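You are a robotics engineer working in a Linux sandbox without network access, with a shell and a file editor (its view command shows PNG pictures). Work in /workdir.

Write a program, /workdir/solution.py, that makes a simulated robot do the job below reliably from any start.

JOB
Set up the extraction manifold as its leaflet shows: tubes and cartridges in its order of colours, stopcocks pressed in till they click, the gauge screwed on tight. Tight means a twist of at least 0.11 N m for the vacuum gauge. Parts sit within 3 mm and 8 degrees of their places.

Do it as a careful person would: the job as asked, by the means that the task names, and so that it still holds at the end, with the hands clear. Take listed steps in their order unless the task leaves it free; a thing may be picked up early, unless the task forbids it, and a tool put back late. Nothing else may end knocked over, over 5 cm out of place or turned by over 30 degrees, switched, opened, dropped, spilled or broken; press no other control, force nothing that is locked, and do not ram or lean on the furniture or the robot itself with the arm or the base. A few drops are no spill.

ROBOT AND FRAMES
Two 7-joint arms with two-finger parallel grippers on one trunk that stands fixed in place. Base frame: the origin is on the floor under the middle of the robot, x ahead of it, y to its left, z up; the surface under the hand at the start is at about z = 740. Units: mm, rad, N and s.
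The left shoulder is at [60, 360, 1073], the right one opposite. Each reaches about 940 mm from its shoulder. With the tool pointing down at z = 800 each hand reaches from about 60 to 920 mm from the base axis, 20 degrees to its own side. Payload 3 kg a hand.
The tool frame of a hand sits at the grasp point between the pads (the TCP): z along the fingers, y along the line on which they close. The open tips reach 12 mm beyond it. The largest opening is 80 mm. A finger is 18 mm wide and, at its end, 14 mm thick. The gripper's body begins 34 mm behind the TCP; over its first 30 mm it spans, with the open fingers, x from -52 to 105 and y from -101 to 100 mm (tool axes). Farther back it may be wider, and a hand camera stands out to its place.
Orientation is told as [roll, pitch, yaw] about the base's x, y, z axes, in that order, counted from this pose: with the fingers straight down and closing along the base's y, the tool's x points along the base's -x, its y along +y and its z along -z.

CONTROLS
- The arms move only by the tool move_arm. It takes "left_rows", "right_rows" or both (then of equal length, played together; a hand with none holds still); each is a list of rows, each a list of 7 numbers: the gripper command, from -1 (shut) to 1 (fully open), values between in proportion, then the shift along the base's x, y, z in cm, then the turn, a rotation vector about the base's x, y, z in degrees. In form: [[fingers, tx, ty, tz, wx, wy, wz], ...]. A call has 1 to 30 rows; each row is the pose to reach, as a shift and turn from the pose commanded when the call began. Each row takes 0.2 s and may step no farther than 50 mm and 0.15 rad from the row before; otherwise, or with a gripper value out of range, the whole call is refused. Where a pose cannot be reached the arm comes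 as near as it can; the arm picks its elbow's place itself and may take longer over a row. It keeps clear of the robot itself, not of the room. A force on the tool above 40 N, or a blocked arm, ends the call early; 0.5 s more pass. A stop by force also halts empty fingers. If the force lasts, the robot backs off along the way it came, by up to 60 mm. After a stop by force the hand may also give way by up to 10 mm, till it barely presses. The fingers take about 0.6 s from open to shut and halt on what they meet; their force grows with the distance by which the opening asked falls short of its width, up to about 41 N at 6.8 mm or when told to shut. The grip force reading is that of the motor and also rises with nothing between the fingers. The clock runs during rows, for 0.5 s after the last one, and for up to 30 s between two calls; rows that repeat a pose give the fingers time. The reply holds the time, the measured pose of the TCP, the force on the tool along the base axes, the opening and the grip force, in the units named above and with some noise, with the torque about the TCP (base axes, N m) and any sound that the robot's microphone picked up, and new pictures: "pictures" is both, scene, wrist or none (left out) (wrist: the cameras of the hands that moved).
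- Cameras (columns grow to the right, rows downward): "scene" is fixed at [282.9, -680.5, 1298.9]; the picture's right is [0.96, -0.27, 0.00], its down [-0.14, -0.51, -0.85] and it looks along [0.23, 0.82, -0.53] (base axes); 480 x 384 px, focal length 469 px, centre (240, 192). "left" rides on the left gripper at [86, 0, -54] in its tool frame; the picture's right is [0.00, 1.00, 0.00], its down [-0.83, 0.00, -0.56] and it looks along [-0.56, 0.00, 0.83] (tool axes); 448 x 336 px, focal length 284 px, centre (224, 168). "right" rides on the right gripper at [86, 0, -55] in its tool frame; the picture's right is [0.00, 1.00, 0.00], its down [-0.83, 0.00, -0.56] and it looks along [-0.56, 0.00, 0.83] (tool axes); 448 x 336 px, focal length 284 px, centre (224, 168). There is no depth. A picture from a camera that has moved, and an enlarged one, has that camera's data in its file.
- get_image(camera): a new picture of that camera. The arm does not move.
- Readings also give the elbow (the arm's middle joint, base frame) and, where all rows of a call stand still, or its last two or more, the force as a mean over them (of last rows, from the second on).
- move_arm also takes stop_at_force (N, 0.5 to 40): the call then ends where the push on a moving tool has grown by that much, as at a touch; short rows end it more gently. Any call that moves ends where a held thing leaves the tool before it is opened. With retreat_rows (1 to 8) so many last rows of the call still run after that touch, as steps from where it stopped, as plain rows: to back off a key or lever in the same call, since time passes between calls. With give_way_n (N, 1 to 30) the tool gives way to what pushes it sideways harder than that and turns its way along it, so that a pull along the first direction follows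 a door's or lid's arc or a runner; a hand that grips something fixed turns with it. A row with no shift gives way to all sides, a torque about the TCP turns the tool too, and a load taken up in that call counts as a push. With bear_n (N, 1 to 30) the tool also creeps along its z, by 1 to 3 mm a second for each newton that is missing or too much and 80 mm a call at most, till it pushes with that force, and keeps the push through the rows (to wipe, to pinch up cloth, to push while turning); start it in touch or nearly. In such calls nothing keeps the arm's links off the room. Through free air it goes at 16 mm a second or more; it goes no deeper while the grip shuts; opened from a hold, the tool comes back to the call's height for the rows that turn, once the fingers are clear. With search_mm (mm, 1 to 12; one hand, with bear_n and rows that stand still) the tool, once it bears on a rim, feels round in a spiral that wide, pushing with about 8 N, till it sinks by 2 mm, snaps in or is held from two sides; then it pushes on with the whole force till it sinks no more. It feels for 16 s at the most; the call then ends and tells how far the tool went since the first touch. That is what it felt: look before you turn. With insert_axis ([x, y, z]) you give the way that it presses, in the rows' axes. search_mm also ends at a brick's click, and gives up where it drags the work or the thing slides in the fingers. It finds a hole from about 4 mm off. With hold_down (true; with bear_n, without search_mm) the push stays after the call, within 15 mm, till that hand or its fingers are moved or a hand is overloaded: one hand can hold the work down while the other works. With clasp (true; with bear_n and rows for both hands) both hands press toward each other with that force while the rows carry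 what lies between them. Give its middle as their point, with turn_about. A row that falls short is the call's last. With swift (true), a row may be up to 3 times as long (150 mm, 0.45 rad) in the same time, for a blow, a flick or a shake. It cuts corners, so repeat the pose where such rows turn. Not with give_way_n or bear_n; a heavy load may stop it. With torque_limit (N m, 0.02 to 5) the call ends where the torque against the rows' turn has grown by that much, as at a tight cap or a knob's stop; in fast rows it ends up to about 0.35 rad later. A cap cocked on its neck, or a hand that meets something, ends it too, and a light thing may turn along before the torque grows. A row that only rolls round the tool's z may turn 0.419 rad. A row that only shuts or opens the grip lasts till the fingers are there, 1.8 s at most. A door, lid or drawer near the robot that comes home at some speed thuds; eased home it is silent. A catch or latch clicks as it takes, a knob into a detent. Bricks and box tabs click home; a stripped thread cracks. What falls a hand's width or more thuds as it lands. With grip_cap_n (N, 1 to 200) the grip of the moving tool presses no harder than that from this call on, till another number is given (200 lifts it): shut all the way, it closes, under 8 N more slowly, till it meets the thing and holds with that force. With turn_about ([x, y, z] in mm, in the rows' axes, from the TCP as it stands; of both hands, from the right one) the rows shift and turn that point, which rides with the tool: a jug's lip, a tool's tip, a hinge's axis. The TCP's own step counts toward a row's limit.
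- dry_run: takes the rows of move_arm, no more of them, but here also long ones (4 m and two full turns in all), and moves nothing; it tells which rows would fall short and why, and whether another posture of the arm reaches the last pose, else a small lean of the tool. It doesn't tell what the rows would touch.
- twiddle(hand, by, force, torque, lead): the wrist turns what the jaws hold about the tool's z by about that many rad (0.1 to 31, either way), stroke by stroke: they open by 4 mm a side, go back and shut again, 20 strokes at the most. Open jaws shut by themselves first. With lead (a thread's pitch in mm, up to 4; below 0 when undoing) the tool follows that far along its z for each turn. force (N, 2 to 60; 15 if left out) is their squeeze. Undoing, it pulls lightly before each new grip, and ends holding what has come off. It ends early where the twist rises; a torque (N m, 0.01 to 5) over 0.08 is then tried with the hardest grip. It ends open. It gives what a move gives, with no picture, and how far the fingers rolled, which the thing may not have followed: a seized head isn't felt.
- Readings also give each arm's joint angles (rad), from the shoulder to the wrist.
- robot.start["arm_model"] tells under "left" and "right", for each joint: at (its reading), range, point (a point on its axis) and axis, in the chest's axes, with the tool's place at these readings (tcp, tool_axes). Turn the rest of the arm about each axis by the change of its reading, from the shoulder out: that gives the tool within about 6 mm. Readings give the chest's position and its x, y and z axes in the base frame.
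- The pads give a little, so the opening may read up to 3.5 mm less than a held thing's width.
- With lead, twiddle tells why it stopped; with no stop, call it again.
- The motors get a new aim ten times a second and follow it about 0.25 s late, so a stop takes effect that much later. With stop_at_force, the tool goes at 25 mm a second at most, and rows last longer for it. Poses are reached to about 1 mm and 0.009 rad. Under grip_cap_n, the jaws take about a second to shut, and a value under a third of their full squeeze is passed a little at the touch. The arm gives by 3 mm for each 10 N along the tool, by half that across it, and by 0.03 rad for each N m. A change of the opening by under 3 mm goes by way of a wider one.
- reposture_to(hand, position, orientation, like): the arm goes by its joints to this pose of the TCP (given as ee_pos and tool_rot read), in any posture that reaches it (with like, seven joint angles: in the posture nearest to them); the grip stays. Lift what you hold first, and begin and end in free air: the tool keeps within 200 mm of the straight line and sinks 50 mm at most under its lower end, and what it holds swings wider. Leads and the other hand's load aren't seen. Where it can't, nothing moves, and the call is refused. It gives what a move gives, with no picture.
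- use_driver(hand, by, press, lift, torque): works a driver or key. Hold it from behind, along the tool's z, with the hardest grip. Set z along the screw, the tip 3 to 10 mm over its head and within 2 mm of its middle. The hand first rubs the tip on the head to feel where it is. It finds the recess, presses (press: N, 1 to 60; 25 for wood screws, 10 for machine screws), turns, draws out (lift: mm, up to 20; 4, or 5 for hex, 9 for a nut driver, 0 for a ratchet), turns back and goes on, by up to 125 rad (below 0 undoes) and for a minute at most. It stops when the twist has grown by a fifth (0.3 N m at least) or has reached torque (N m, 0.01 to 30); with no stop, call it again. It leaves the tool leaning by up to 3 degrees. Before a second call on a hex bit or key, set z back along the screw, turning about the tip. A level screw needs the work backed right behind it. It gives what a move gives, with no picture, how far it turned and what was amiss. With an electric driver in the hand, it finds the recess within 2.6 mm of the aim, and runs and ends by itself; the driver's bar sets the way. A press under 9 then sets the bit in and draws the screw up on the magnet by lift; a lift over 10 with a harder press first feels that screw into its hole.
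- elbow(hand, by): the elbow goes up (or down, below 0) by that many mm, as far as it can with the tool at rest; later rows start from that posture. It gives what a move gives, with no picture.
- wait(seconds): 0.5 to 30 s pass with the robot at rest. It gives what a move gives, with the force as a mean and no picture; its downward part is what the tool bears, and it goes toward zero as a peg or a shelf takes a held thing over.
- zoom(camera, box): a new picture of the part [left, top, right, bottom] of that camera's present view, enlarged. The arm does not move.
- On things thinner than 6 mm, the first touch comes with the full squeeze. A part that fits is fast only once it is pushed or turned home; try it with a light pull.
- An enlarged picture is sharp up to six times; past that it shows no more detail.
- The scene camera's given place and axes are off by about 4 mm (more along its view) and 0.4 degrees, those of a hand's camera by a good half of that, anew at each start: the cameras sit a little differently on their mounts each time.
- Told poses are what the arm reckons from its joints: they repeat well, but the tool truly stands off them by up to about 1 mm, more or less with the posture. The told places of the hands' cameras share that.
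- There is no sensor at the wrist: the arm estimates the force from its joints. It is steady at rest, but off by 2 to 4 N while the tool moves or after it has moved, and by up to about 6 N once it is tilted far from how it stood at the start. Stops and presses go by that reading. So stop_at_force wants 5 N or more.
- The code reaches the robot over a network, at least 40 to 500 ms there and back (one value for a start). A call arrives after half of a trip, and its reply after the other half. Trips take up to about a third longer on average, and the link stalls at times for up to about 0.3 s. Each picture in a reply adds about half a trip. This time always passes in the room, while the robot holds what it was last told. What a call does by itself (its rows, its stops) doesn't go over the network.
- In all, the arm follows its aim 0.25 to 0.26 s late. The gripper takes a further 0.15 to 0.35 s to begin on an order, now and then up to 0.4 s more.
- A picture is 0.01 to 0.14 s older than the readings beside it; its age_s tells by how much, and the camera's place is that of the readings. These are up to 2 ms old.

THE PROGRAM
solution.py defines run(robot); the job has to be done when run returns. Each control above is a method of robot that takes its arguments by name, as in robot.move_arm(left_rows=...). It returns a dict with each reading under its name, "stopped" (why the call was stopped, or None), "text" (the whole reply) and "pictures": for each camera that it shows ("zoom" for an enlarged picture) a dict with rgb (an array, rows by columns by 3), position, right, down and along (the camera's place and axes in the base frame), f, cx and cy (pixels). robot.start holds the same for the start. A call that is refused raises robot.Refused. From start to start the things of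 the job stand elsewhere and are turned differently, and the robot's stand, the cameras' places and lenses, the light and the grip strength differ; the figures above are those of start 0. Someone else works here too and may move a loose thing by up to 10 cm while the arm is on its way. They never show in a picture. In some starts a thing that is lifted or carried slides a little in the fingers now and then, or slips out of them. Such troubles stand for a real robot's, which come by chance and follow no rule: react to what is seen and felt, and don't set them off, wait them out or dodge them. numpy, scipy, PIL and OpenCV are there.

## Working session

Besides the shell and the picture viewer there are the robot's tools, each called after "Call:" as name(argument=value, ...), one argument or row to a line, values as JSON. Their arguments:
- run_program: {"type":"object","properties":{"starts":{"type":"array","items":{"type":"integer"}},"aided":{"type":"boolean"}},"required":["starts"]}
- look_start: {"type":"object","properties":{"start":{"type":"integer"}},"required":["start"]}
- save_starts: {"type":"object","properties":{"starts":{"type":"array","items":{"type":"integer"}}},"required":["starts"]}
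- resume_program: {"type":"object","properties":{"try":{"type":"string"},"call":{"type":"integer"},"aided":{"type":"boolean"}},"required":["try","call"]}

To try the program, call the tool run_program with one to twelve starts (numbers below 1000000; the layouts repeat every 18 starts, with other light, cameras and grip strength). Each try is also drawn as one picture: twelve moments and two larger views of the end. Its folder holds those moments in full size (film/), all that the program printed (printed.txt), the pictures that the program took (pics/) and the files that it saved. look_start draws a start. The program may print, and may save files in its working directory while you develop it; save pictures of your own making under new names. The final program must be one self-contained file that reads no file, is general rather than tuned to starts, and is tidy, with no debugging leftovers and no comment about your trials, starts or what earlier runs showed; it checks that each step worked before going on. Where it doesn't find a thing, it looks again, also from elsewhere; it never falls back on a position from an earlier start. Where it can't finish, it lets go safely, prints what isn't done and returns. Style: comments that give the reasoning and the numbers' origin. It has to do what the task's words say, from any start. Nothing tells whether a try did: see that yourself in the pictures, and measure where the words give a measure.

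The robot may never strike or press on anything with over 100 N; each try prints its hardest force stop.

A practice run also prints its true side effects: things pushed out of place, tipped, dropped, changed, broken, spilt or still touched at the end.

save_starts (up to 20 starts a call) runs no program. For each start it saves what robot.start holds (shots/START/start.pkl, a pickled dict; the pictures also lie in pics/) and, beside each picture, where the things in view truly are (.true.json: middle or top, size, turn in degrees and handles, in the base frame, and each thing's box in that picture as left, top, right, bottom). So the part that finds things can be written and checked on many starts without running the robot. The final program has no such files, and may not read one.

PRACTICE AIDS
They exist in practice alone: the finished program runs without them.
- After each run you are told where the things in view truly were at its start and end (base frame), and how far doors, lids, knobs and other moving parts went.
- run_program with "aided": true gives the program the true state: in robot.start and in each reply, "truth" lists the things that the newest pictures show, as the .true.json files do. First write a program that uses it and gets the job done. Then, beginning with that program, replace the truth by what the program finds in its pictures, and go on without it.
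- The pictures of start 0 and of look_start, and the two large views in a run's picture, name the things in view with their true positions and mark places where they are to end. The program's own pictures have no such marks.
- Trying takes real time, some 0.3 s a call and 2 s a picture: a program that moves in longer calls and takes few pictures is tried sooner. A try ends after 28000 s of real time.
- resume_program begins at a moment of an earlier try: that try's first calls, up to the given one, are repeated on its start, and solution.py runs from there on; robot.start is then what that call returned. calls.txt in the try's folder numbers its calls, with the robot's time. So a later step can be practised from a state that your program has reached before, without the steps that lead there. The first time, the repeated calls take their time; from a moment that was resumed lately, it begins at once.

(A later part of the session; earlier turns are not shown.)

```bash
cd /workdir && cat src/e_bench.py src/f_mover.py
```

```text
# --------------------------------------------------------------------------------------------------
# What stands on the bench, and how a hand gets to it
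# --------------------------------------------------------------------------------------------------

# For the parts that may lie on their side: the barrel's radius, the stretch of it that the pads may
# hold, and where along it they should be for the part to be stood up.
BARRELS = {'stopcock': (7.0, (0, 25), (18, 23)), 'cartridge': (7.8, (0, 64), (42, 52)),
           'tube': (8.0, (0, 100), (78, 92))}


class Thing:
    def __init__(self, kind, shape, colour=None):
        self.kind, self.shape, self.colour = kind, shape, colour
        self.name = f'{colour} {kind}' if colour else kind
        self.T = None                   # its pose, as long as that is known
        self.last = None                # where it was when it was lost
        self.placed = False
        self.slender = kind in BARRELS
        self.bulk = TANK_BULK if shape is TANK else shape.solids
        self.skin = np.concatenate([solid.skin(2.5 if self.slender else 8) for solid in self.bulk])
        # The point on its axis about which it is looked for and turned: the middle of its coloured stretch.
        self.core = Z * {'stopcock': 12.5, 'cartridge': 39, 'tube': 75}.get(kind, 0)

    @property
    def upright(self):
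        return angle(self.T[:3, 2], Z) < 25

    @property
    def middle(self):
        return carry(self.T, self.core)

    def points(self, margin=0.0):
        """Points that enclose it with a margin."""
        return np.concatenate([carry(self.T, self.skin) + margin * way for way in (X, Y, Z, -X, -Y, -Z)])

    def solids(self):
        return [] if self.T is None else [solid.at(self.T) for solid in self.bulk]

    def lose(self):
        if self.T is not None:
            self.T, self.last, self.placed = None, self.middle, False


class Room:
    """The obstacles and the floors under them as they stand at one moment."""

    def __init__(self, solids, floors):
        self.solids, self.floors, self.reliefs = solids, floors, {}

    def relief(self, margin, over_floor=None):
        over_floor = margin if over_floor is None else over_floor
        if (margin, over_floor) not in self.reliefs:
            solids = [solid.grown(margin) for solid in self.solids] + [solid.grown(over_floor) for solid in self.floors]
            self.reliefs[margin, over_floor] = Relief(solids, TABLE + over_floor)
        return self.reliefs[margin, over_floor]


class Bench:
    def __init__(self):
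        self.tray, self.leaflet = Thing('tray', TRAY), Thing('leaflet', LEAFLET)
        self.tank, self.carrier = Thing('tank', TANK), Thing('carrier', CARRIER)
        self.lid, self.gauge = Thing('lid', LID), Thing('gauge', GAUGE)
        self.tubes = [Thing('tube', TUBES[colour], colour) for colour in COLOURS]
        self.stopcocks = [Thing('stopcock', STOPCOCK) for _ in PLACES]
        self.cartridges = [Thing('cartridge', CARTRIDGES[colour], colour) for colour in COLOURS]
        self.parts = [self.carrier, *self.tubes, self.lid, *self.stopcocks, *self.cartridges, self.gauge]
        self.order = None               # the leaflet's colours, from left to right
        self.home = self.berth = None   # the pose in which the tank belongs, and the one that it is bound for

    def room(self, but=(), finished=False):
        """The room without some things; if `finished`, with the whole manifold, and with the tank's way."""
        things = [thing for thing in (self.leaflet, self.tank, *self.parts) if thing not in but]
        solids = self.tray.solids()[5:] + [solid for thing in things for solid in thing.solids()]
        if finished:
            way = [self.berth + share * (self.tank.T - self.berth) for share in (0, 1 / 3, 2 / 3)]
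            solids += [solid.at(self.home) for solid in MANIFOLD_BULK]
            solids += [solid.at(T) for T in way for solid in TANK_BULK if self.berth is not self.home]
        return Room(solids, self.tray.solids()[:5])

    def mounted(self):
        return [part for part in self.parts if part.placed]

    def scattered(self):
        """The small parts that are known to lie about."""
        return [part for part in self.parts if part.T is not None and not part.placed
                and (part is self.gauge or part.slender and not part.upright)]

    def ground(self, points):
        """The height of what a part would lie on at these points: table, tray, rim or the closed lid."""
        heights = np.full(np.shape(points)[:-1], TABLE)
        for solid in self.tray.solids()[:5] + self.lid.solids()[:self.lid.placed]:
            enter, leave = solid.span(points * (X + Y), Z)
            heights = np.where(enter < leave, np.maximum(heights, leave), heights)
        return heights

    def level(self, points, axis=None):
        """Whether the ground is equally high under the points."""
        return np.ptp(self.ground(points), axis=axis) < 1

    def resting(self, part, T):
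        """The pose of a lying part once it has sunk and tipped until its middle is as low as the ground allows."""
        rods = [solid for solid in part.bulk if solid.round]
        stations = np.concatenate([solid.T[2, 3] + solid.half[2] * np.linspace(-1, 1, 12) for solid in rods])
        balance = (stations.min() + stations.max()) / 2
        middle, way = carry(T, balance * Z), unit(T[:3, 2] * (X + Y))
        ground = self.ground(middle + np.outer(stations - balance, way))
        ground[ground > self.ground(middle) + 10] = TABLE           # beside the lid, not on it
        slopes = np.radians(np.arange(-40, 40.1, 0.4))
        least = ground + np.repeat([solid.half[0] for solid in rods], 12)
        heights = (least - np.outer(slopes, stations - balance)).max(1)
        k = (heights + 0.01 * np.abs(slopes)).argmin()
        R = about(np.cross(way, Z), np.degrees(slopes[k] - np.arcsin(T[2, 2]))) @ T[:3, :3]
        return pose(np.r_[middle[:2], heights[k]] - balance * R[:, 2], R)

    def lying_poses(self, part, point):
        """The ways in which a slender part may lie at this point.

        A stopcock rolls till its handle touches, 16 degrees under the level, on either side.
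        """
        for yaw, roll in itertools.product(range(0, 360, 10), (74, -74) if part.kind == 'stopcock' else (0,)):
            R = about(Z, yaw) @ about(Y, 90) @ about(Z, roll)
            yield self.resting(part, pose(point - R @ part.core, R))


def from_tank(T, point):
    """How far a hand that reaches down to the point is from the tank, if that stands in this pose."""
    return min(solid.distance(carry(inverse(T), point + 60 * Z)) for solid in TANK_BULK)


def swept(solids, ways, points):
    """For each of the ways, whether solids that go along it run into the points, or come within 8 mm of them."""
    hits = np.zeros(len(ways), bool)
    for solid, margin in itertools.product(solids, (0, 8)):
        enter, leave = solid.grown(margin).span(points[:, None], -ways)
        hits |= ((0 < enter) & (enter < leave) & (enter < 1)).any(0)
    return hits


class Grasps:
    """Ways to take a thing: tool poses, the thing's pose in the tool once the pads have squared it up,
    the widths that the fingers must pass and that they shut on, and a cost for each way."""

    def __init__(self, tools, grips, widths, shut, costs):
        self.tools, self.grips, self.widths, self.shut, self.costs = (
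            tools, grips, *np.broadcast_arrays(widths, shut, costs))

    def __len__(self):
        return len(self.tools)

    def __getitem__(self, which):
        return Grasps(self.tools[which], self.grips[which], self.widths[which], self.shut[which], self.costs[which])


def poses(places, turns):
    T = np.tile(np.eye(4), (len(turns), 1, 1))
    T[:, :3, 3], T[:, :3, :3] = places, turns
    return T


def turned(order, *degrees):
    return Rotation.from_euler(order, np.column_stack(degrees), degrees=True).as_matrix()


def spun(T, step):
    """The pose, turned about its own z in these steps."""
    return T @ poses(0, turned('Z', np.arange(0, 360, step)))


LEANS = (0, -8, 8, -15, 15, -25, 25)


def top_grasps(thing, point, width, yaws, leans):
    """Grasps from above at a point of the thing. At yaw 0 the fingers close along its y."""
    yaw, lean = np.transpose(list(itertools.product(yaws, leans)))
    local = poses(point, turned('ZY', yaw, lean) @ DOWN)
    return Grasps(thing.T @ local, np.linalg.inv(local), width, width, np.abs(lean) / 10)


PAD = box((-9.5, 9.5), (-99, 99), (-6, 12.7))           # all that lies between the pads, with 0.5 mm to spare
FINGER = box((-9.5, 9.5), (-99, 99), (-34, 12.7))


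def side_grasps(thing, to_stand, seed):
    """Random grasps on a lying part: fit to stand it up with, or else just to shift it with.

    A grasp is skewed about the upright, rolled about the part, and leans toward the part's top. In
    a skewed one the part swings square to the pads as they shut, unless they meet its two ends.
    """
    radius, stretch, stations = BARRELS[thing.kind]
    random, count = np.random.default_rng(seed), 1200 if to_stand else 8000

    def draw(low, high, plain=0.0):
        return random.uniform(low, high, count) * (random.random(count) >= plain)

    if to_stand:        # with the camera over the tip, so that it shows the tip going in
        skew, lean, station = draw(-16, 16, 0.6), draw(-4, 48), draw(*stations)
        aside = flip = np.zeros(count)
    else:               # a tenth each are square to the part and along it
        skew, lean, station = draw(-110, 110, 0.1).clip(-90, 90), draw(-48, 48, 0.2), draw(*stretch)
        aside, flip = draw(-6, 6, 0.5), 180 * random.integers(2, size=count)
    roll, depth = draw(-18, 18, 0.5), 5.5 - draw(0, 3, 0.6)
    axis = thing.T[:3, 2]
    across = unit(np.cross(Z, axis))
    lying = np.column_stack([axis, across, np.cross(axis, across)])
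    # The pad is 18 by 17.7 mm with its middle 3.35 mm past the TCP. Its lowest corner goes `depth` under the axis.
    height = 9 * np.abs(np.sin(np.radians(lean))) + 8.85 * np.cos(np.radians(lean)) - depth

    def tools(skews, asides):
        rolled = lying @ turned('ZX', skews, roll)
        turns = rolled @ turned('YZ', lean, flip) @ DOWN
        middle = station[:, None] * axis + asides[:, None] * rolled[..., 0] + height[:, None] * rolled[..., 2]
        return poses(thing.T[:3, 3] + middle - 3.35 * turns[..., 2], turns)

    taken, grips = tools(skew, aside), np.linalg.inv(tools(0 * skew, 0 * aside)) @ thing.T
    # The fingers are centred on all that they must pass on their way down.
    skin = riding(np.linalg.inv(taken) @ thing.T, thing.skin)
    enter, leave = FINGER.span(skin, -taken[:, None, 2, :3] * (1, 0, 1))
    low, high = (sign * np.where((enter < leave) & (leave > 0), sign * skin[..., 1], 0).max(1) for sign in (-1, 1))
    taken[:, :3, 3] += taken[:, :3, 1] * (low + high)[:, None] / 2
    ticks = np.arange(stretch[0] + 0.5, stretch[1])[:, None] * Z
    inside = [-PAD.distance(riding(T, ticks)) for T in (grips, np.linalg.inv(taken) @ thing.T)]
    held = (np.array(inside) > 0.5).sum(2).min(0)           # mm of the barrel between the pads
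    costs = np.abs(roll) / 10 + (5.5 - depth) / 2 + np.abs(aside) / 6 + np.maximum(13 - held, 0) / 3
    sound = held >= 7
    if to_stand:
        squared = riding(grips, thing.skin)
        sound &= ~((PAD.distance(squared) < 0) & (np.abs(squared[..., 1]) > radius + 0.3)).any(1)
        costs += np.abs(skew) / 6 + np.abs(lean - 40) / 20          # the more it leans, the less the hand tilts later
    else:
        costs += np.abs(skew) / 25 + np.abs(lean) / 40 + np.abs(station - np.mean(stretch)) / 15
    if thing.kind != 'stopcock':
        # A long part shoots out of pads that meet it askew at an end. It is taken well within its
        # barrel, or else by both ends with its axis safely inside the pads.
        within = np.abs(station - np.mean(stretch)) < np.ptp(stretch) / 2 - 8 - 0.35 * np.abs(skew)
        sound &= (np.abs(skew) < 45) & within | (np.abs(skew) > 86) & (inside[1].min(1) > 3)
    return Grasps(taken, grips, high - low, 2 * radius, costs)[sound]


def fingers_free(relief, tools, gaps):
    free, gaps = np.zeros(len(tools), bool), np.ceil(gaps)
    for gap in np.unique(gaps):
        free[gaps == gap] = relief.rise(tools[gaps == gap], finger_skin(gap)) < 0
    return free


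SLACKS = (5.0, 3.0, 1.5)        # mm to spare on either side of a finger; the arm misses a pose by 1 mm


def roomy(room, grasps):
    """Those grasps for which the hand has room, with the opening that the room allows as their width."""
    grasps = grasps[room.relief(SLACKS[-1], 0.8).rise(grasps.tools, finger_skin(16)[::7]) < 0]
    grasps = grasps[room.relief(4).rise(grasps.tools, HAND) < 0]
    slacks = np.zeros(len(grasps))
    for slack in SLACKS:
        left = np.flatnonzero((slacks == 0) & (grasps.widths + 2 * slack <= 80))
        for share in (1, 0.66, 0.33, 0):            # all along the fingers' way as they shut
            gaps = share * (grasps.widths[left] + 2 * slack) + (1 - share) * grasps.shut[left]
            left = left[fingers_free(room.relief(slack, 0.8), grasps.tools[left], gaps)]
        slacks[left] = slack
    grasps, slacks = grasps[slacks > 0], slacks[slacks > 0]
    grasps = Grasps(grasps.tools, grasps.grips, grasps.widths + 2 * slacks, grasps.shut, grasps.costs + 7.5 / slacks)
    return grasps[np.argsort(grasps.costs)]


def strain(arm, tools, room):
    """A cost for each tool pose: none where the arm is at ease and on its own side, infinite where it
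    cannot take the pose, or not 40 mm above it, or not with its forearm clear."""
    if not len(tools):
        return np.zeros(0)
    joints, margin = arm.solve(tools)
    margin = np.minimum(margin, arm.solve(pose(40 * Z) @ tools, joints)[1])
    forearm = arm.forearm(joints)
    free = (room.relief(0).under(forearm) < forearm[..., 2] - 15).all(1)
    # Reaching 75 degrees across, as seen from its shoulder, an arm meets the other one.
    ways = np.stack([tools[:, :3, 3], forearm[:, 0]]) - arm.pivots[1]
    across = np.degrees(np.arctan2(-arm.side * ways[..., 1], ways[..., 0])).max(0)
    # With the sixth joint near zero the fifth and the last one line up, and must spin for small moves.
    twist = 3 * np.maximum(np.abs(joints[:, 4]) - 1.6, 0) + 4 * np.maximum(0.7 - joints[:, 5], 0)
    costs = 10 * np.maximum(0.4 - margin, 0) + np.maximum(across - 35, 0) / 15 + twist
    for goal in arm.balked:
        costs += [5 * (apart(goal, tool) < 100) for tool in tools]
    return np.where(free & (margin > 0.06) & (np.abs(joints[:, 4]) < 2.2) & (across < 62), costs, np.inf)


def route(arm, goal, relief, points):
    """Tool poses that lead up, across and down to the goal, no higher than the relief demands.

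    The tool turns as it would if the joints went straight to their goal, so that none runs into its
    end. If the arm cannot do that along a straight line, the tool also bends its way as they would
    have it. Returns None if the arm cannot follow either.
    """
    end = arm.solve([goal])[0][0]
    way = goal[:3, 3] - arm.tool[:3, 3]
    count = 4 * int(max(np.linalg.norm(way) / 44, np.abs(end - arm.joints)[[0, 4, 5, 6]].sum() / 0.2) + 1)
    shares = np.linspace(0, 1, count + 1)[:, None]
    joints = arm.joints + shares * (end - arm.joints)
    bent = arm.kinematics(joints)[0]
    straight = poses(arm.tool[:3, 3] + shares * way, bent[:, :3, :3])
    if arm.off(pose(arm.tool[:3, 3], goal[:3, :3])) < 60:
        turn = rotvec(goal[:3, :3] @ arm.tool[:3, :3].T)
        straight[:, :3, :3] = Rotation.from_rotvec(shares * turn).as_matrix() @ arm.tool[:3, :3]
    for path in (straight, bent):
        path[0], path[-1] = arm.tool, goal
        rise = relief.rise(path, points)
        needed = maximum_filter1d(np.where(rise > 0, path[:, 2, 3] + rise, 0), 9)       # every fourth pose is a row
        heights = np.maximum(path[:, 2, 3], needed)
        path[:, 2, 3] = np.minimum(np.maximum.accumulate(heights), np.maximum.accumulate(heights[::-1])[::-1])
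        if (arm.solve(path[4::4], joints[4::4])[1] > 0.01).all():
            return [*path[::4], goal]
    return None


# --------------------------------------------------------------------------------------------------
# Getting about: one arm works at a time, and the other one waits at its own side
# --------------------------------------------------------------------------------------------------

HIGH = 1130.0           # a tool at this height is clear of everything; the leaflet reaches to 1005


class Mover:
    def __init__(self, robot, bench):
        self.bench, self.arms, self.parked = bench, (Arm(robot, 'left'), Arm(robot, 'right')), set()

    def glide(self, arm, goal, opening=None):
        """Takes the tool to a pose, from above and with 12 mm to spare on the way. Returns whether it got there."""
        points = [HAND, finger_skin(arm.gap), finger_skin(opening or arm.gap)]
        points = np.concatenate(points + ([carry(arm.grip, arm.load.skin)] if arm.load else []))
        path = route(arm, goal, self.bench.room([arm.load]).relief(12), points)
        if path and arm.move(*path, opening=opening):
            raise Trouble(f'the {arm.name} hand was stopped on its way: {arm.reply["stopped"]}')
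        return arm.off(goal) < 8

    def retire(self, arm):
        """Takes the tool to its waiting place; if the joints are wound up for that, then by a swing in free air."""
        waiting = pose((330, 560 * arm.side, HIGH), DOWN)
        if not self.glide(arm, waiting):
            arm.move(pose((*arm.tool[:2, 3], max(arm.tool[2, 3], HIGH)), arm.tool[:3, :3]))
            arm.swing(waiting, arm.solve([waiting])[0][0])

    def go(self, arm, goal, opening=None):
        if not self.glide(arm, goal, opening):
            self.retire(arm)
            if not self.glide(arm, goal, opening):
                arm.balked.append(goal)
                raise Trouble(f'the {arm.name} hand cannot get where it should')

    def park(self, arm):
        if arm not in self.parked:
            self.retire(arm)
            self.parked.add(arm)

    def travel(self, arm, goal, opening=None):
        for other in self.arms:
            if other is not arm:
                self.park(other)
        self.parked.discard(arm)
        self.go(arm, goal, opening)

    def handiest(self, tools, room):
        """The arm that takes one of these tool poses most easily, and that pose."""
        costs = np.array([strain(arm, tools, room) + [arm.off(tool) / 200 for tool in tools] for arm in self.arms])
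        if not np.isfinite(costs).any():
            raise Trouble('no hand can get there')
        which, k = np.unravel_index(costs.argmin(), costs.shape)
        return self.arms[which], tools[k]

    def vantage(self, point, distance, way=-Z):
        """Takes a camera to look at a point along that way, or leaning forward from it. Returns its arm."""
        room, points = self.bench.room(), np.concatenate([HAND, finger_skin(80)])
        for lean in (0, 0.25, 0.5):
            along = unit(way + lean * X)
            tools = spun(pose(point - distance * along, axes(along, Y)), 30) @ inverse(MOUNT)
            try:
                arm, tool = self.handiest(tools[room.relief(20).rise(tools, points) < 0], room)
            except Trouble:
                continue
            self.travel(arm, tool)
            return arm
        raise Trouble('no hand can get there to look')
```

```bash
cd /workdir && cat src/g_eyes.py
```

```text
# --------------------------------------------------------------------------------------------------
# Finding things and measuring them
# --------------------------------------------------------------------------------------------------

# How far a guess may be off, along and about x, y and z: on known level ground, and on any other.
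LEVEL, UNEVEN = (5, 5, 0.3, 0.1, 0.1, 3), (5, 5, 3, 1.5, 1.5, 3)
SEEN = 0.25             # a thing that is there has steps under 0.3 to 0.9 of its edges, bare ground under 0.1
# The yaws at which a larger thing is looked for, and a score between those of true and of false finds.
SEARCHES = {'tank': (range(-30, 31, 5), 0.35), 'lid': (range(0, 180, 5), 0.55),
            'carrier': (range(0, 180, 5), 0.45), 'gauge': ((0,), 0.75)}
# Places to look down on, in the tray's frame. The first two see nearly all of the bench; the others
# see what the tank and the racks hide from those, and the edges.
LOOKOUTS = [(-60, -300, 0), (60, 40, 0), (110, -230, 0), (-170, -90, 0), (-130, 200, 0), (-60, -500, 0), (0, -150, 0)]


def around(points, reach):
    """The corners of level squares round the points."""
    corners = reach * np.array(list(itertools.product((-1, 1), (-1, 1), (0,))))
    return (np.reshape(points, (-1, 1, 3)) + corners).reshape(-1, 3)


class Eyes:
    def __init__(self, bench, mover):
        self.bench, self.mover = bench, mover

    def survey(self):
        """Finds the tray, the tank, the leaflet with its colours, and as many of the parts as can be seen."""
        bench = self.bench
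        for ahead in (520, 640, 420):
            if self.overview(ahead):
                break
        else:
            raise Trouble('the tray with the tank is not to be seen')
        bench.home = bench.berth = bench.tank.T
        self.read_leaflet()
        self.sort_tubes()
        self.look_for(bench.parts)

    def overview(self, ahead):
        """Both cameras look straight down from half a metre over the table, side by side."""
        bench, arms, pictures = self.bench, self.mover.arms, []
        for arm in arms:
            self.mover.go(arm, pose((ahead, 40 + 240 * arm.side, 1260), axes(-Z, Y)) @ inverse(MOUNT), 80)
            pictures.append(arm.picture())
            arm.calibrate([arm.lens, pictures[-1]])
        views = [arm.view(picture) for arm, picture in zip(arms, pictures)]
        guesses = [pose((ahead + 80, 80, TABLE + TRAY_DEPTH), about(Z, yaw)) for yaw in range(-30, 31, 3)]
        score, guess = search(TRAY, guesses, views, (250, 300), 7)[0]
        if score < 0.3:
            return False
        bench.tray.T = fit(TRAY, guess, views, 10, LEVEL)[0]
        for thing in (bench.lid, bench.carrier, bench.gauge):
            self.spot(thing, views, carry(bench.tray.T, (-40, 0, 0)), (300, 450))
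        # The cartridge block and the lid are white, which tells each camera's colour cast.
        whites = carry(bench.tray.T, [(-35 + x, -261 + y, 30) for x in (-12, 0, 12) for y in (-42, 0, 42)])
        if bench.lid.T is not None:
            whites = np.r_[whites, carry(bench.lid.T, [(x, y, LID_TOP) for x in (-30, 30) for y in (-80, -50, 50, 80)])]
        for arm, view in zip(arms, views):
            if view.shows(whites).any():
                arm.white = np.median(sample(view.rgb, view.pixels(whites[view.shows(whites)])), 0)
        bench.tank.T = bench.tray.T
        return self.measure(bench.tank, [arm.view(picture) for arm, picture in zip(arms, pictures)])

    def read_leaflet(self):
        bench = self.bench
        for aside in (0, -90, 90):
            # It leans behind the tray, and is looked at nearly square on.
            arm = self.mover.vantage(carry(bench.tray.T, (215, aside, 105)), 460, unit((0.75, 0, -0.65)))
            view = arm.look()
            guesses = [bench.tray.T @ pose((190, 0, -TRAY_DEPTH), about(Z, yaw)) for yaw in range(-20, 21, 2)]
            score, guess = search(LEAFLET, guesses, [view], (110, 300), 5)[0]
            if score < 0.3:
                continue
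            bench.leaflet.T = fit(LEAFLET, guess, [view], 8, LEVEL)[0]
            drawn, paper = [carry(bench.leaflet.T, tube) for tube in DRAWN_TUBES], carry(bench.leaflet.T, BARE_PAPER)
            view = arm.look(around([*drawn[0], *drawn[-1], *paper], 30))
            bench.order = colour_order([view.at(tube) - np.median(view.at(paper), 0) for tube in drawn])
            if bench.order:
                return
        raise Trouble("the leaflet's colours cannot be read")

    def sort_tubes(self):
        """Tells the tubes in their rack apart by their labels, seen from above and in front."""
        bench = self.bench
        feet = carry(bench.tray.T, RACK_PLACES)
        for back in (120, 220, 170):
            view = self.mover.vantage(feet.mean(0) - back * X, 400).look()
            labels = [foot + 8 * unit((view.eye - foot) * (1, 1, 0)) + np.arange(60, 92, 4)[:, None] * Z for foot in feet]
            order = colour_order([view.at(label) for label in labels])
            if order:
                for tube in bench.tubes:
                    tube.T = pose(feet[order.index(tube.colour)], bench.tray.T[:3, :3])
                return
        raise Trouble('the four tubes are not in their rack')

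    def look_for(self, things):
        """Looks round until the place of each is known: first where one was last, then everywhere."""
        points = [thing.last for thing in things if thing.T is None and thing.last is not None]
        for point in (*points, *carry(self.bench.tray.T, LOOKOUTS)):
            if any(thing.T is None for thing in things):
                for glimpse in self.scan(point, 400):
                    if any(thing.T is None for thing in things) and self.vacant(glimpse):
                        self.scan(glimpse, 280)

    def find(self, *things):
        self.look_for(things)
        for thing in things:
            if thing.T is None:
                raise Trouble(f'the {thing.name} is nowhere to be seen')

    def vacant(self, point):
        return all(solid.distance(point) > 6 for part in self.bench.parts for solid in part.solids())

    def scan(self, place, distance):
        """Looks down on a place for every part that is not known. Returns where some show only in part."""
        bench, glimpses = self.bench, []
        arm = self.mover.vantage(np.r_[place[:2], bench.ground(place)], distance)
        view = arm.look()
        for thing in (bench.tank, bench.lid, bench.carrier, bench.gauge):
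            if thing.T is None and not thing.placed:
                self.spot(thing, [view], view.point(view.centre, TABLE + TRAY_DEPTH), 250)
        # Stopcocks come last: by then the ends of the cartridges, which are beige too, are accounted for.
        for alike in (*([part] for part in bench.cartridges + bench.tubes), bench.stopcocks):
            missing = [part for part in alike if part.T is None and not part.placed]
            reach = 55 if alike[0].colour else 30
            for point in self.suspects(missing[0], view) if missing else ():
                if not view.shows(around(point, reach / 2)).all():
                    glimpses.append(point)
                elif missing and self.vacant(point) and self.locate(missing[0], arm.look(around(point, reach)), point):
                    missing.pop(0)
        return glimpses

    def spot(self, thing, views, middle, span):
        """Searches wide pictures for one of the larger things."""
        yaws, least = SEARCHES[thing.kind]
        guesses = [pose(middle, self.bench.tray.T[:3, :3] @ about(Z, yaw)) for yaw in yaws]
        score, guess = search(thing.shape, guesses, views, span, 5)[0]
        if score > least:
            guess[2, 3] = self.bench.ground(guess[:3, 3])
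            thing.T = guess
            if not self.measure(thing, views):
                thing.T = None

    def suspects(self, part, view):
        """The places in a wide picture that have the part's colour and, roughly, its outline."""
        bench = self.bench
        for floor in (TABLE + 4, bench.ground(bench.lid.middle)) if bench.lid.placed else (TABLE + 4,):
            points = spots(view, part.colour or part.kind, floor + 8, bench.room([part]).solids)
            within = np.abs(carry(inverse(bench.tray.T), points) - (-30, -50, 0)) < (330, 560, np.inf)
            for point in points[within.all(1) & (np.abs(bench.ground(points) - floor) < 8)][:12]:
                if search(part.shape, bench.lying_poses(part, point), [view], 16, 2.7)[0][0] > 0.2:
                    yield point

    def settle(self, part, guess, view):
        """The best fit of a lying part from a rough guess, and its share. On the tray's rim it may lie tipped."""
        bench, screens, fits = self.bench, self.bench.room([part]).solids, []
        # It goes along the line of sight to the height at which it would rest there.
        found = carry(guess, part.core)
        middle = view.point(view.pixels(found), carry(bench.resting(part, guess), part.core)[2])
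        guess = bench.resting(part, shifted(guess, middle - found))
        level, basis = bench.level(around(carry(guess, part.skin), 4)), axes(Z, guess[:3, 2])
        spread = (4, 4, 0.5, 5, 1, 6) if level else (4, 4, 1.5, 20, 5, 6)
        for tip in (0,) if level else (0, -8, 8, -16, 16):
            T = nudged(guess, np.r_[0, 0, 0, tip * basis[:, 1]], middle)
            for reach in (6, 3):
                T, share = fit(part.shape, T, [view], reach, spread, basis, screens, part.core)
            fits.append((T, share - abs(tip) / 1000))
        return max(fits, key=lambda hit: hit[1])

    def locate(self, part, view, point):
        """Fits a lying part near this point, whichever way it lies. Returns whether it is there.

        Its middle looks the same from both ends, so the best find is set against itself turned round.
        """
        guess = search(part.shape, self.bench.lying_poses(part, point), [view], 18, 2)[0][1]
        first = self.settle(part, guess, view)
        second = self.settle(part, first[0] @ pose(2 * part.core, about(X, 180)), view)
        T, share = max(first, second, key=lambda hit: hit[1])
        if share > SEEN + 0.05:
            part.T = T
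        return share > SEEN + 0.05

    def measure(self, thing, views):
        """Fits a thing anew, within some 8 mm of where it was. Returns whether it is there."""
        bench = self.bench
        if not thing.upright:
            return self.locate(thing, views[0], thing.middle)
        turns = {'stopcock': range(-12, 13, 6), 'tank': range(-6, 7, 3), 'lid': range(-6, 7, 3),
                 'carrier': range(-6, 7, 3)}.get(thing.kind, (0,))
        guesses = [thing.T @ pose(R=about(Z, turn)) for turn in turns]
        sunk = thing.placed and thing.kind in ('carrier', 'tube')           # those show through the glass
        # Its height is known, unless it reaches onto the tray's rim or has yet to be shown to sit right down.
        level = thing.kind != 'cartridge' and (thing.placed or bench.level(thing.points(3)))
        T, share = fit(thing.shape, search(thing.shape, guesses, views, 8, 2)[0][1], views, 4, LEVEL if level else UNEVEN,
                       screens=bench.room([thing, bench.tank] if sunk else [thing]).solids)
        if share > SEEN:
            thing.T = T
        return share > SEEN

    def confirm(self, thing, arm):
        """Measures a thing from where this arm is. Returns whether it is there."""
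        return self.measure(thing, [arm.look(thing.points(12 if thing.upright else 22))])

    def inspect(self, thing, arm=None):
        """Measures a thing from where this arm is, and failing that, from two other places."""
        if arm and self.confirm(thing, arm):
            return
        ways = (0, 0, -1), (0.4, 0, -0.9)
        if thing.slender and thing.upright:         # only from the side does it show that it stands
            ways = (0.8, 0, -0.6), (0, 0, -1) if thing.kind == 'tube' else (0.6, 0.35, -0.7)
        for way in ways:
            if self.confirm(thing, self.mover.vantage(thing.middle, 200 if thing.slender else 320, unit(way))):
                return
        thing.lose()
        raise Trouble(f'the {thing.name} is not where it should be')

    def measure_grip(self, arm, socket=None):
        """Fits the held thing in the hand, where it lies square between the pads but may have slid.

        The stopcock that it is to go into is fitted in the same picture, so that the errors of arm
        and camera drop out of the way from one to the other. Returns whether the held thing was made out.
        """
        thing, fits = arm.load, []
        view = arm.look(np.concatenate([part.points(6) for part in (thing, socket) if part]))
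        basis = axes(thing.T[:3, 2], np.cross(arm.tool[:3, 1], thing.T[:3, 2]))
        for reach, slide, swing in ((2, 1.5, 3), (7, 4, 8)):
            spread = (slide, 0.4, slide, 0.7, swing, 15 if thing.kind == 'stopcock' else 0.7)
            fits.append(fit(thing.shape, thing.T, [view], reach, spread, basis, (), carry(inverse(arm.grip), 3.35 * Z), 4))
        # The far-reaching fit may be drawn to edges behind the thing, so it counts only if it is clearly better.
        T, share = fits[fits[1][1] > fits[0][1] + 0.06]
        if share > SEEN:
            thing.T, arm.grip = T, inverse(arm.tool) @ T
        if socket:          # the picture tells least about how far away it is
            T, found = fit(socket.shape, socket.T, [view], 3, (0.8, 2, 1, 0.1, 0.1, 3), axes(Z, view.camera[:3, 2]),
                           self.bench.room([socket, self.bench.lid]).solids, rounds=4)
            socket.T = T if found > SEEN else socket.T
        return share > SEEN
```

```bash
cd /workdir && cat src/h_hands.py
```

```text
# --------------------------------------------------------------------------------------------------
# Single acts: picking a thing up, putting it into its place, laying it elsewhere
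# --------------------------------------------------------------------------------------------------

# Where a thing is tried until it goes in, in mm ahead and aside of its aim as the camera sees it. The
# narrowest sockets take a tip that is 1.5 mm off, so tries that lie 2.1 mm apart leave nothing out.
PROBES = [0 * X, 0 * X] + [2.1 * about(Z, turn) @ X for turn in (0, 180, 60, 240, 120, 300)] + [
    3.7 * about(Z, turn) @ X for turn in (0, 180, 30, 210, 150, 330, 90, 270)]


class Seat:
    """The poses in which a thing may be put, and the stopcock that they are on, if any. `entry` tells how
    far over them the thing can first meet a rim, and `end` to where it is lowered: under them, if it is to bear."""

    def __init__(self, poses_, entry, end=-3.0, force=8.0, socket=None):
        self.poses, self.entry, self.end, self.force = np.reshape(poses_, (-1, 4, 4)), entry, end, force
        self.socket = socket
        self.sunk = entry > 100         # in the tank, which the relief takes for solid
        # It is in when it has gone half way or, where it is not to bear, as far as it was meant to.
        self.leeway = 12 if self.sunk else end + 1.5 if end > 0 else entry / 2


class Plan:
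    def __init__(self, cost=np.inf, arm=None, grasp=None, place=None):
        self.cost, self.arm, self.grasp, self.place = cost, arm, grasp, place


def way_out(thing, grip):
    """How the opened hand leaves a thing before it rises, in the tool frame.

    A cartridge's flange is wider than the opened pads, so they first back off it sideways.
    """
    axis = grip[:3, 2]
    return -26 * unit(Z - axis * axis[2]) * (thing.kind == 'cartridge')


class Hands:
    def __init__(self, bench, mover, eyes):
        self.bench, self.mover, self.eyes = bench, mover, eyes
        self.seed = 0                   # of the random grasps; a new one after each trouble

    def plan(self, thing, grasps, seat=None, arm=None, room=None):
        """The best arm, grasp and pose on the seat. If an arm is given, it is over the thing already."""
        room, best = room or self.bench.room([thing]), Plan()
        grasps = roomy(room, grasps)
        for start, hand in itertools.product(range(0, 80 if seat else len(grasps), 80), [arm] if arm else self.mover.arms):
            lot = grasps[start:start + 80]
            if not len(lot) or lot.costs[0] > best.cost - (1 if start else 0):
                break
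            costs = lot.costs + strain(hand, lot.tools, room)
            if arm:
                costs += [arm.off(pose(arm.tool[:3, 3], tool[:3, :3])) / 30 for tool in lot.tools]
            for k in np.argsort(costs)[:30]:
                if costs[k] > best.cost - 0.2 or costs[k] == np.inf:
                    break
                extra, place = self.best_place(hand, thing, lot[k:k + 1], seat, room) if seat else (0, None)
                if costs[k] + extra < best.cost:
                    best = Plan(costs[k] + extra, hand, lot[k:k + 1], place)
        return best

    def best_place(self, arm, thing, grasp, seat, room):
        """The cost of the easiest of the seat's poses for a thing so held, and that pose."""
        grip, tips = grasp.grips[0], finger_skin(grasp.shut[0] + 6)
        tools, out = seat.poses @ inverse(grip), way_out(thing, grip)
        free = room.relief(4).rise(tools, np.r_[HAND, HAND + out]) < 0
        if not seat.sunk:
            free &= room.relief(1.5).rise(tools, np.r_[tips, tips + out / 2, tips + out]) < 0
        if not free.any():
            return np.inf, None
        costs = strain(arm, tools[free], room)
        if out.any():
            costs = np.maximum(costs, strain(arm, tools[free] @ pose(out), room))
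        if not seat.sunk:
            costs += 2 * (room.relief(5).rise(tools[free], np.r_[tips, tips + out]) > 0)
        return costs.min(), seat.poses[free][costs.argmin()]

    def pick(self, thing, offer, seat=None, squeeze=200, lift=45):
        """Picks a thing up by one of the grasps that `offer` gives. Returns the arm and the pose on the seat."""
        plan = self.plan(thing, offer(), seat)
        if not plan.arm:
            raise Trouble(f'no hand has room to take the {thing.name}')
        arm = plan.arm
        self.mover.travel(arm, shifted(plan.grasp.tools[0], (60 if thing.slender else 90) * Z), plan.grasp.widths[0])
        # Someone may have moved it while the hand was on its way.
        self.eyes.inspect(thing, arm)
        plan = self.plan(thing, offer(), seat, arm)
        if not plan.arm:
            raise Trouble(f'the {arm.name} hand has no room to take the {thing.name}')
        tool = plan.grasp.tools[0]
        self.mover.travel(arm, shifted(tool, 40 * Z), plan.grasp.widths[0])
        arm.move(shifted(tool, 24 * Z), step=9) or arm.move(tool, step=4, stop_at_force=9)
        if arm.tool[2, 3] > tool[2, 3] + 2.5:           # a touch nearer than that is only the ground
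            arm.move(shifted(arm.tool, 45 * Z), step=15)
            self.eyes.inspect(thing)
            raise Trouble(f'the fingers met something on their way down to the {thing.name}')
        arm.move(arm.tool if arm.reply['stopped'] else tool, opening=0, hold=3, grip_cap_n=squeeze)
        if arm.gap < plan.grasp.shut[0] - 5:            # the pads give by up to 3.5 mm
            arm.move(arm.tool, shifted(arm.tool, 45 * Z), step=15, opening=plan.grasp.shut[0] + 4)
            self.eyes.inspect(thing)
            raise Trouble(f'the fingers missed the {thing.name}')
        if arm.gap < plan.grasp.shut[0] + 3:            # the pads have squared and centred it
            arm.grip = shifted(plan.grasp.grips[0], carry(inverse(arm.tool), tool[:3, 3]) * (1, 0, 1))
        else:
            arm.grip = inverse(arm.tool) @ thing.T
        arm.load, arm.source = thing, arm.tool @ arm.grip
        if arm.move(shifted(arm.tool, lift * Z), step=12):
            raise Trouble(f'the {thing.name} did not come up')
        return arm, plan.place

    def lower(self, arm, place, force, step):
        """Lowers the held thing toward a pose until it bears with that force."""
        return arm.move(place @ inverse(arm.grip), step=step, stop_at_force=force)

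    def insert(self, arm, place, seat):
        """Brings the held thing to its pose on the seat, feeling about for the way in where it meets a rim."""
        thing, height = arm.load, seat.entry + 3
        if not self.eyes.measure_grip(arm):
            raise Trouble(f'the {thing.name} does not sit square in the fingers')
        self.mover.travel(arm, shifted(place, (seat.entry + 12) * Z) @ inverse(arm.grip))
        facing = axes(Z, (arm.tool @ arm.mount)[:3, 2])
        for aside in PROBES:
            self.eyes.measure_grip(arm, seat.socket)        # it may slide on the way, or from being pressed on a rim
            if seat.socket:
                place = pose(carry(seat.socket.T, 25 * Z), place[:3, :3])
            aim = shifted(place, facing @ aside)
            arm.move(shifted(aim, height * Z) @ inverse(arm.grip), step=8, hold=1)
            self.lower(arm, shifted(aim, seat.end * Z), seat.force, 3.5 if seat.sunk else 1.5)
            short = (thing.T - place)[2, 3]
            if short < seat.leeway:
                return
            height = max(short, min(seat.entry, short + 5)) + 4
            arm.move(shifted(arm.tool, (height - short) * Z))
        raise Trouble(f'the {thing.name} does not go in')

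    def let_go(self, arm, rise=60, back_off=False):
        """Opens by 3 mm a side and leaves the thing where it is."""
        thing, arm.load = arm.load, None
        arm.move(arm.tool, opening=max(arm.gap, thing.slender * 15) + 7, hold=2)
        away = arm.tool @ pose(way_out(thing, arm.grip) * back_off)
        arm.move(away, shifted(away, 20 * Z), step=10)
        arm.move(shifted(away, rise * Z))

    def put(self, arm, place, seat, rise=60):
        """Inserts the held thing, lets go of it, and looks whether it has stayed."""
        thing = arm.load
        self.insert(arm, place, seat)
        self.let_go(arm, rise, True)
        self.check(thing, place, arm)

    def check(self, thing, place, arm=None):
        """Looks whether a thing is at its place. One that stands in a narrow socket can be nowhere near it but there."""
        thing.T, thing.placed = place, True
        for looker in (arm, None):
            self.eyes.inspect(thing, looker)
            if thing.kind in ('stopcock', 'cartridge') or np.linalg.norm((thing.T - place)[:3, 3]) < 3.5:
                return
        thing.placed = False
        raise Trouble(f'the {thing.name} is off its place')

    def set_down(self, arm, place):
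        self.mover.travel(arm, shifted(place, 16 * Z) @ inverse(arm.grip))
        self.lower(arm, place, 8, 3)
        self.let_go(arm)

    def press(self, top):
        """Presses down on a point with the ends of the fingers, at 12 N."""
        arm, tool = self.mover.handiest(spun(pose(top + 16 * Z, DOWN), 30), self.bench.room())
        self.mover.travel(arm, shifted(tool, 10 * Z), 4)
        arm.move(shifted(tool, -14 * Z), step=2, stop_at_force=12)
        arm.move(shifted(tool, 30 * Z), step=15)

    def handling(self, part, to_stand=False):
        """The grasps on a loose part as it lies or stands now."""
        if part.kind == 'lid':
            return top_grasps(part, 35.5 * Z, 14, (0, 180), LEANS)
        if part.kind == 'gauge':
            return top_grasps(part, 33 * Z, 40, range(0, 360, 15), LEANS)
        if not part.upright:
            grasps = side_grasps(part, to_stand, self.seed)
            if to_stand and part.kind == 'stopcock' and not self.bench.level(part.points(2)):
                grasps.costs = grasps.costs + 4         # on the rim its height is too uncertain for so short a hold
            return grasps
        if part.kind == 'tube':
            return top_grasps(part, 99 * Z, 16, (90, 270), LEANS[:5])
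        return top_grasps(part, 24 * Z, 14, (90, 270), LEANS[:3])          # a stopcock, clear of its handle

    def clear_spot(self, arm, seat):
        """Where to lay the held part, and turned how, for a hand to take it from there to the seat with ease."""
        bench, part, hands = self.bench, arm.load, self.mover.arms
        room = bench.room([part], finished=True)
        grasps = self.handling(part, True)
        grasp = grasps[[grasps.costs.argmin()]]
        now, later = inverse(arm.grip), inverse(grasp.grips[0])
        onward = np.minimum([self.best_place(hand, part, grasp, seat, bench.room([part]))[0] for hand in hands], 20)
        # The tray, and the table for 180 mm on either side of it; the nearest places first.
        grid = np.stack(np.meshgrid(np.arange(-160, 81, 20), np.arange(-540, 521, 20), [0]), -1).reshape(-1, 3)
        places = carry(bench.tray.T, grid)
        places[:, 2] = bench.ground(places)
        places = places[np.argsort(np.linalg.norm(places - part.middle, axis=1))]
        held = np.r_[part.skin, carry(now, finger_skin(arm.gap + 8))]
        lowest = carry(part.T, held)[:, 2].min()
        for space, most in ((60, 3), (35, 8)):          # from all other things, and the strain that will do
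            free = places[Relief([solid.grown(space) for solid in room.solids], 0).under(places) == 0]
            for lot in np.split(free, range(60, len(free), 60)):
                steps = [np.r_[(place - part.middle)[:2], place[2] + 1 - lowest, 0, 0, yaw]
                         for place in lot for yaw in range(0, 360, 30)]
                drops = np.reshape([nudged(part.T, step, part.middle) for step in steps], (-1, 4, 4))
                drops = drops[room.relief(15, 0).rise(drops, held) < 0]
                # The ground must be level under it, and for as far as it may roll.
                drops = drops[bench.level(riding(drops, part.skin[::9])[..., None, :]
                                          + space / 4 * np.array([X, Y, -X, -Y]), (1, 2))]
                for tool in (now, later):
                    drops = drops[room.relief(15, 2).rise(drops @ tool, HAND) < 0]
                taking = [strain(hand, drops @ later, room) + cost for hand, cost in zip(hands, onward - onward.min())]
                costs = strain(arm, drops @ now, room) + np.min(taking, 0)
                if (costs < most).any():
                    return drops[(costs + np.linalg.norm(drops[:, :3, 3] - part.middle, axis=1) / 150).argmin()]
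        raise Trouble(f'there is no clear spot for the {part.name}')

    def shift(self, part, seat=None):
        """Lays a part down elsewhere, and finds how it lies there. A port stands in for a seat not yet known."""
        goal = {'gauge': (0, -143, 76), 'lid': (0, 0, TANK_TOP)}.get(part.kind, (0, PLACES[0], 170))
        arm, _ = self.pick(part, lambda: self.handling(part))
        self.set_down(arm, self.clear_spot(arm, seat or Seat(spun(self.bench.home @ pose(goal), 30), 0)))
        point = part.middle
        if part.slender:            # it has rolled or swung as the pads let go
            arm = self.mover.vantage(point, 220)
            if not self.eyes.locate(part, arm.look(around(point, 60)), point):
                part.lose()
                raise Trouble(f'the {part.name} did not stay where it was laid')

    def drag(self, tank, place):
        """Draws the tank along the tray by the long wall that leads.

        The pads cannot hold its 18 N level, so it is lifted no more than takes the weight off its feet:
        by 9 mm, of which the arm's sag takes 6. Rows count from the pose that was commanded, so under
        that load all of the move has to be one call.
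        """
        self.eyes.find(tank)
        wall = WALL if (place - tank.T)[:3, 3] @ tank.T[:3, 0] > 0 else -WALL
        arm, _ = self.pick(tank, lambda: top_grasps(tank, (wall, 0, 118), 8, (90, 270), LEANS[:5]),
                           Seat(place, TANK_TOP), lift=0)
        path = [shifted(T, height * Z) for T, height in ((tank.T, 5), (tank.T, 9), (place, 9), (place, 4), (place, 0))]
        arm.move(*(T @ inverse(arm.grip) for T in path), step=max(apart(tank.T, place) / 16, 6))
        self.let_go(arm)
        tank.T = pose((*tank.T[:2, 3], place[2, 3]), place[:3, :3])
        self.eyes.inspect(tank)
        if apart(tank.T, place) > 20:
            raise Trouble('the tank did not follow the hand')

    def put_back(self, arm):
        """Returns the held thing to where it was taken; one that stood in a hole must find that again."""
        thing = arm.load
        if thing.slender and angle(arm.source[:3, 2], Z) < 25 and self.eyes.measure_grip(arm):
            self.insert(arm, arm.source, Seat(arm.source, *{'tube': (30, 1), 'stopcock': (7.8, 3)}[thing.kind]))
            self.let_go(arm)
        else:
            self.set_down(arm, shifted(arm.source, Z))

    def recover(self):
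        """After a trouble the hands come up, and are emptied."""
        self.seed += 1
        for arm in self.mover.arms:
            if arm not in self.mover.parked:
                if not arm.load and arm.opening == 0:
                    arm.move(arm.tool, opening=arm.gap + 7, hold=2)
                arm.move(shifted(arm.tool, 40 * Z), step=15)
                if arm.load:
                    self.put_back(arm)
```

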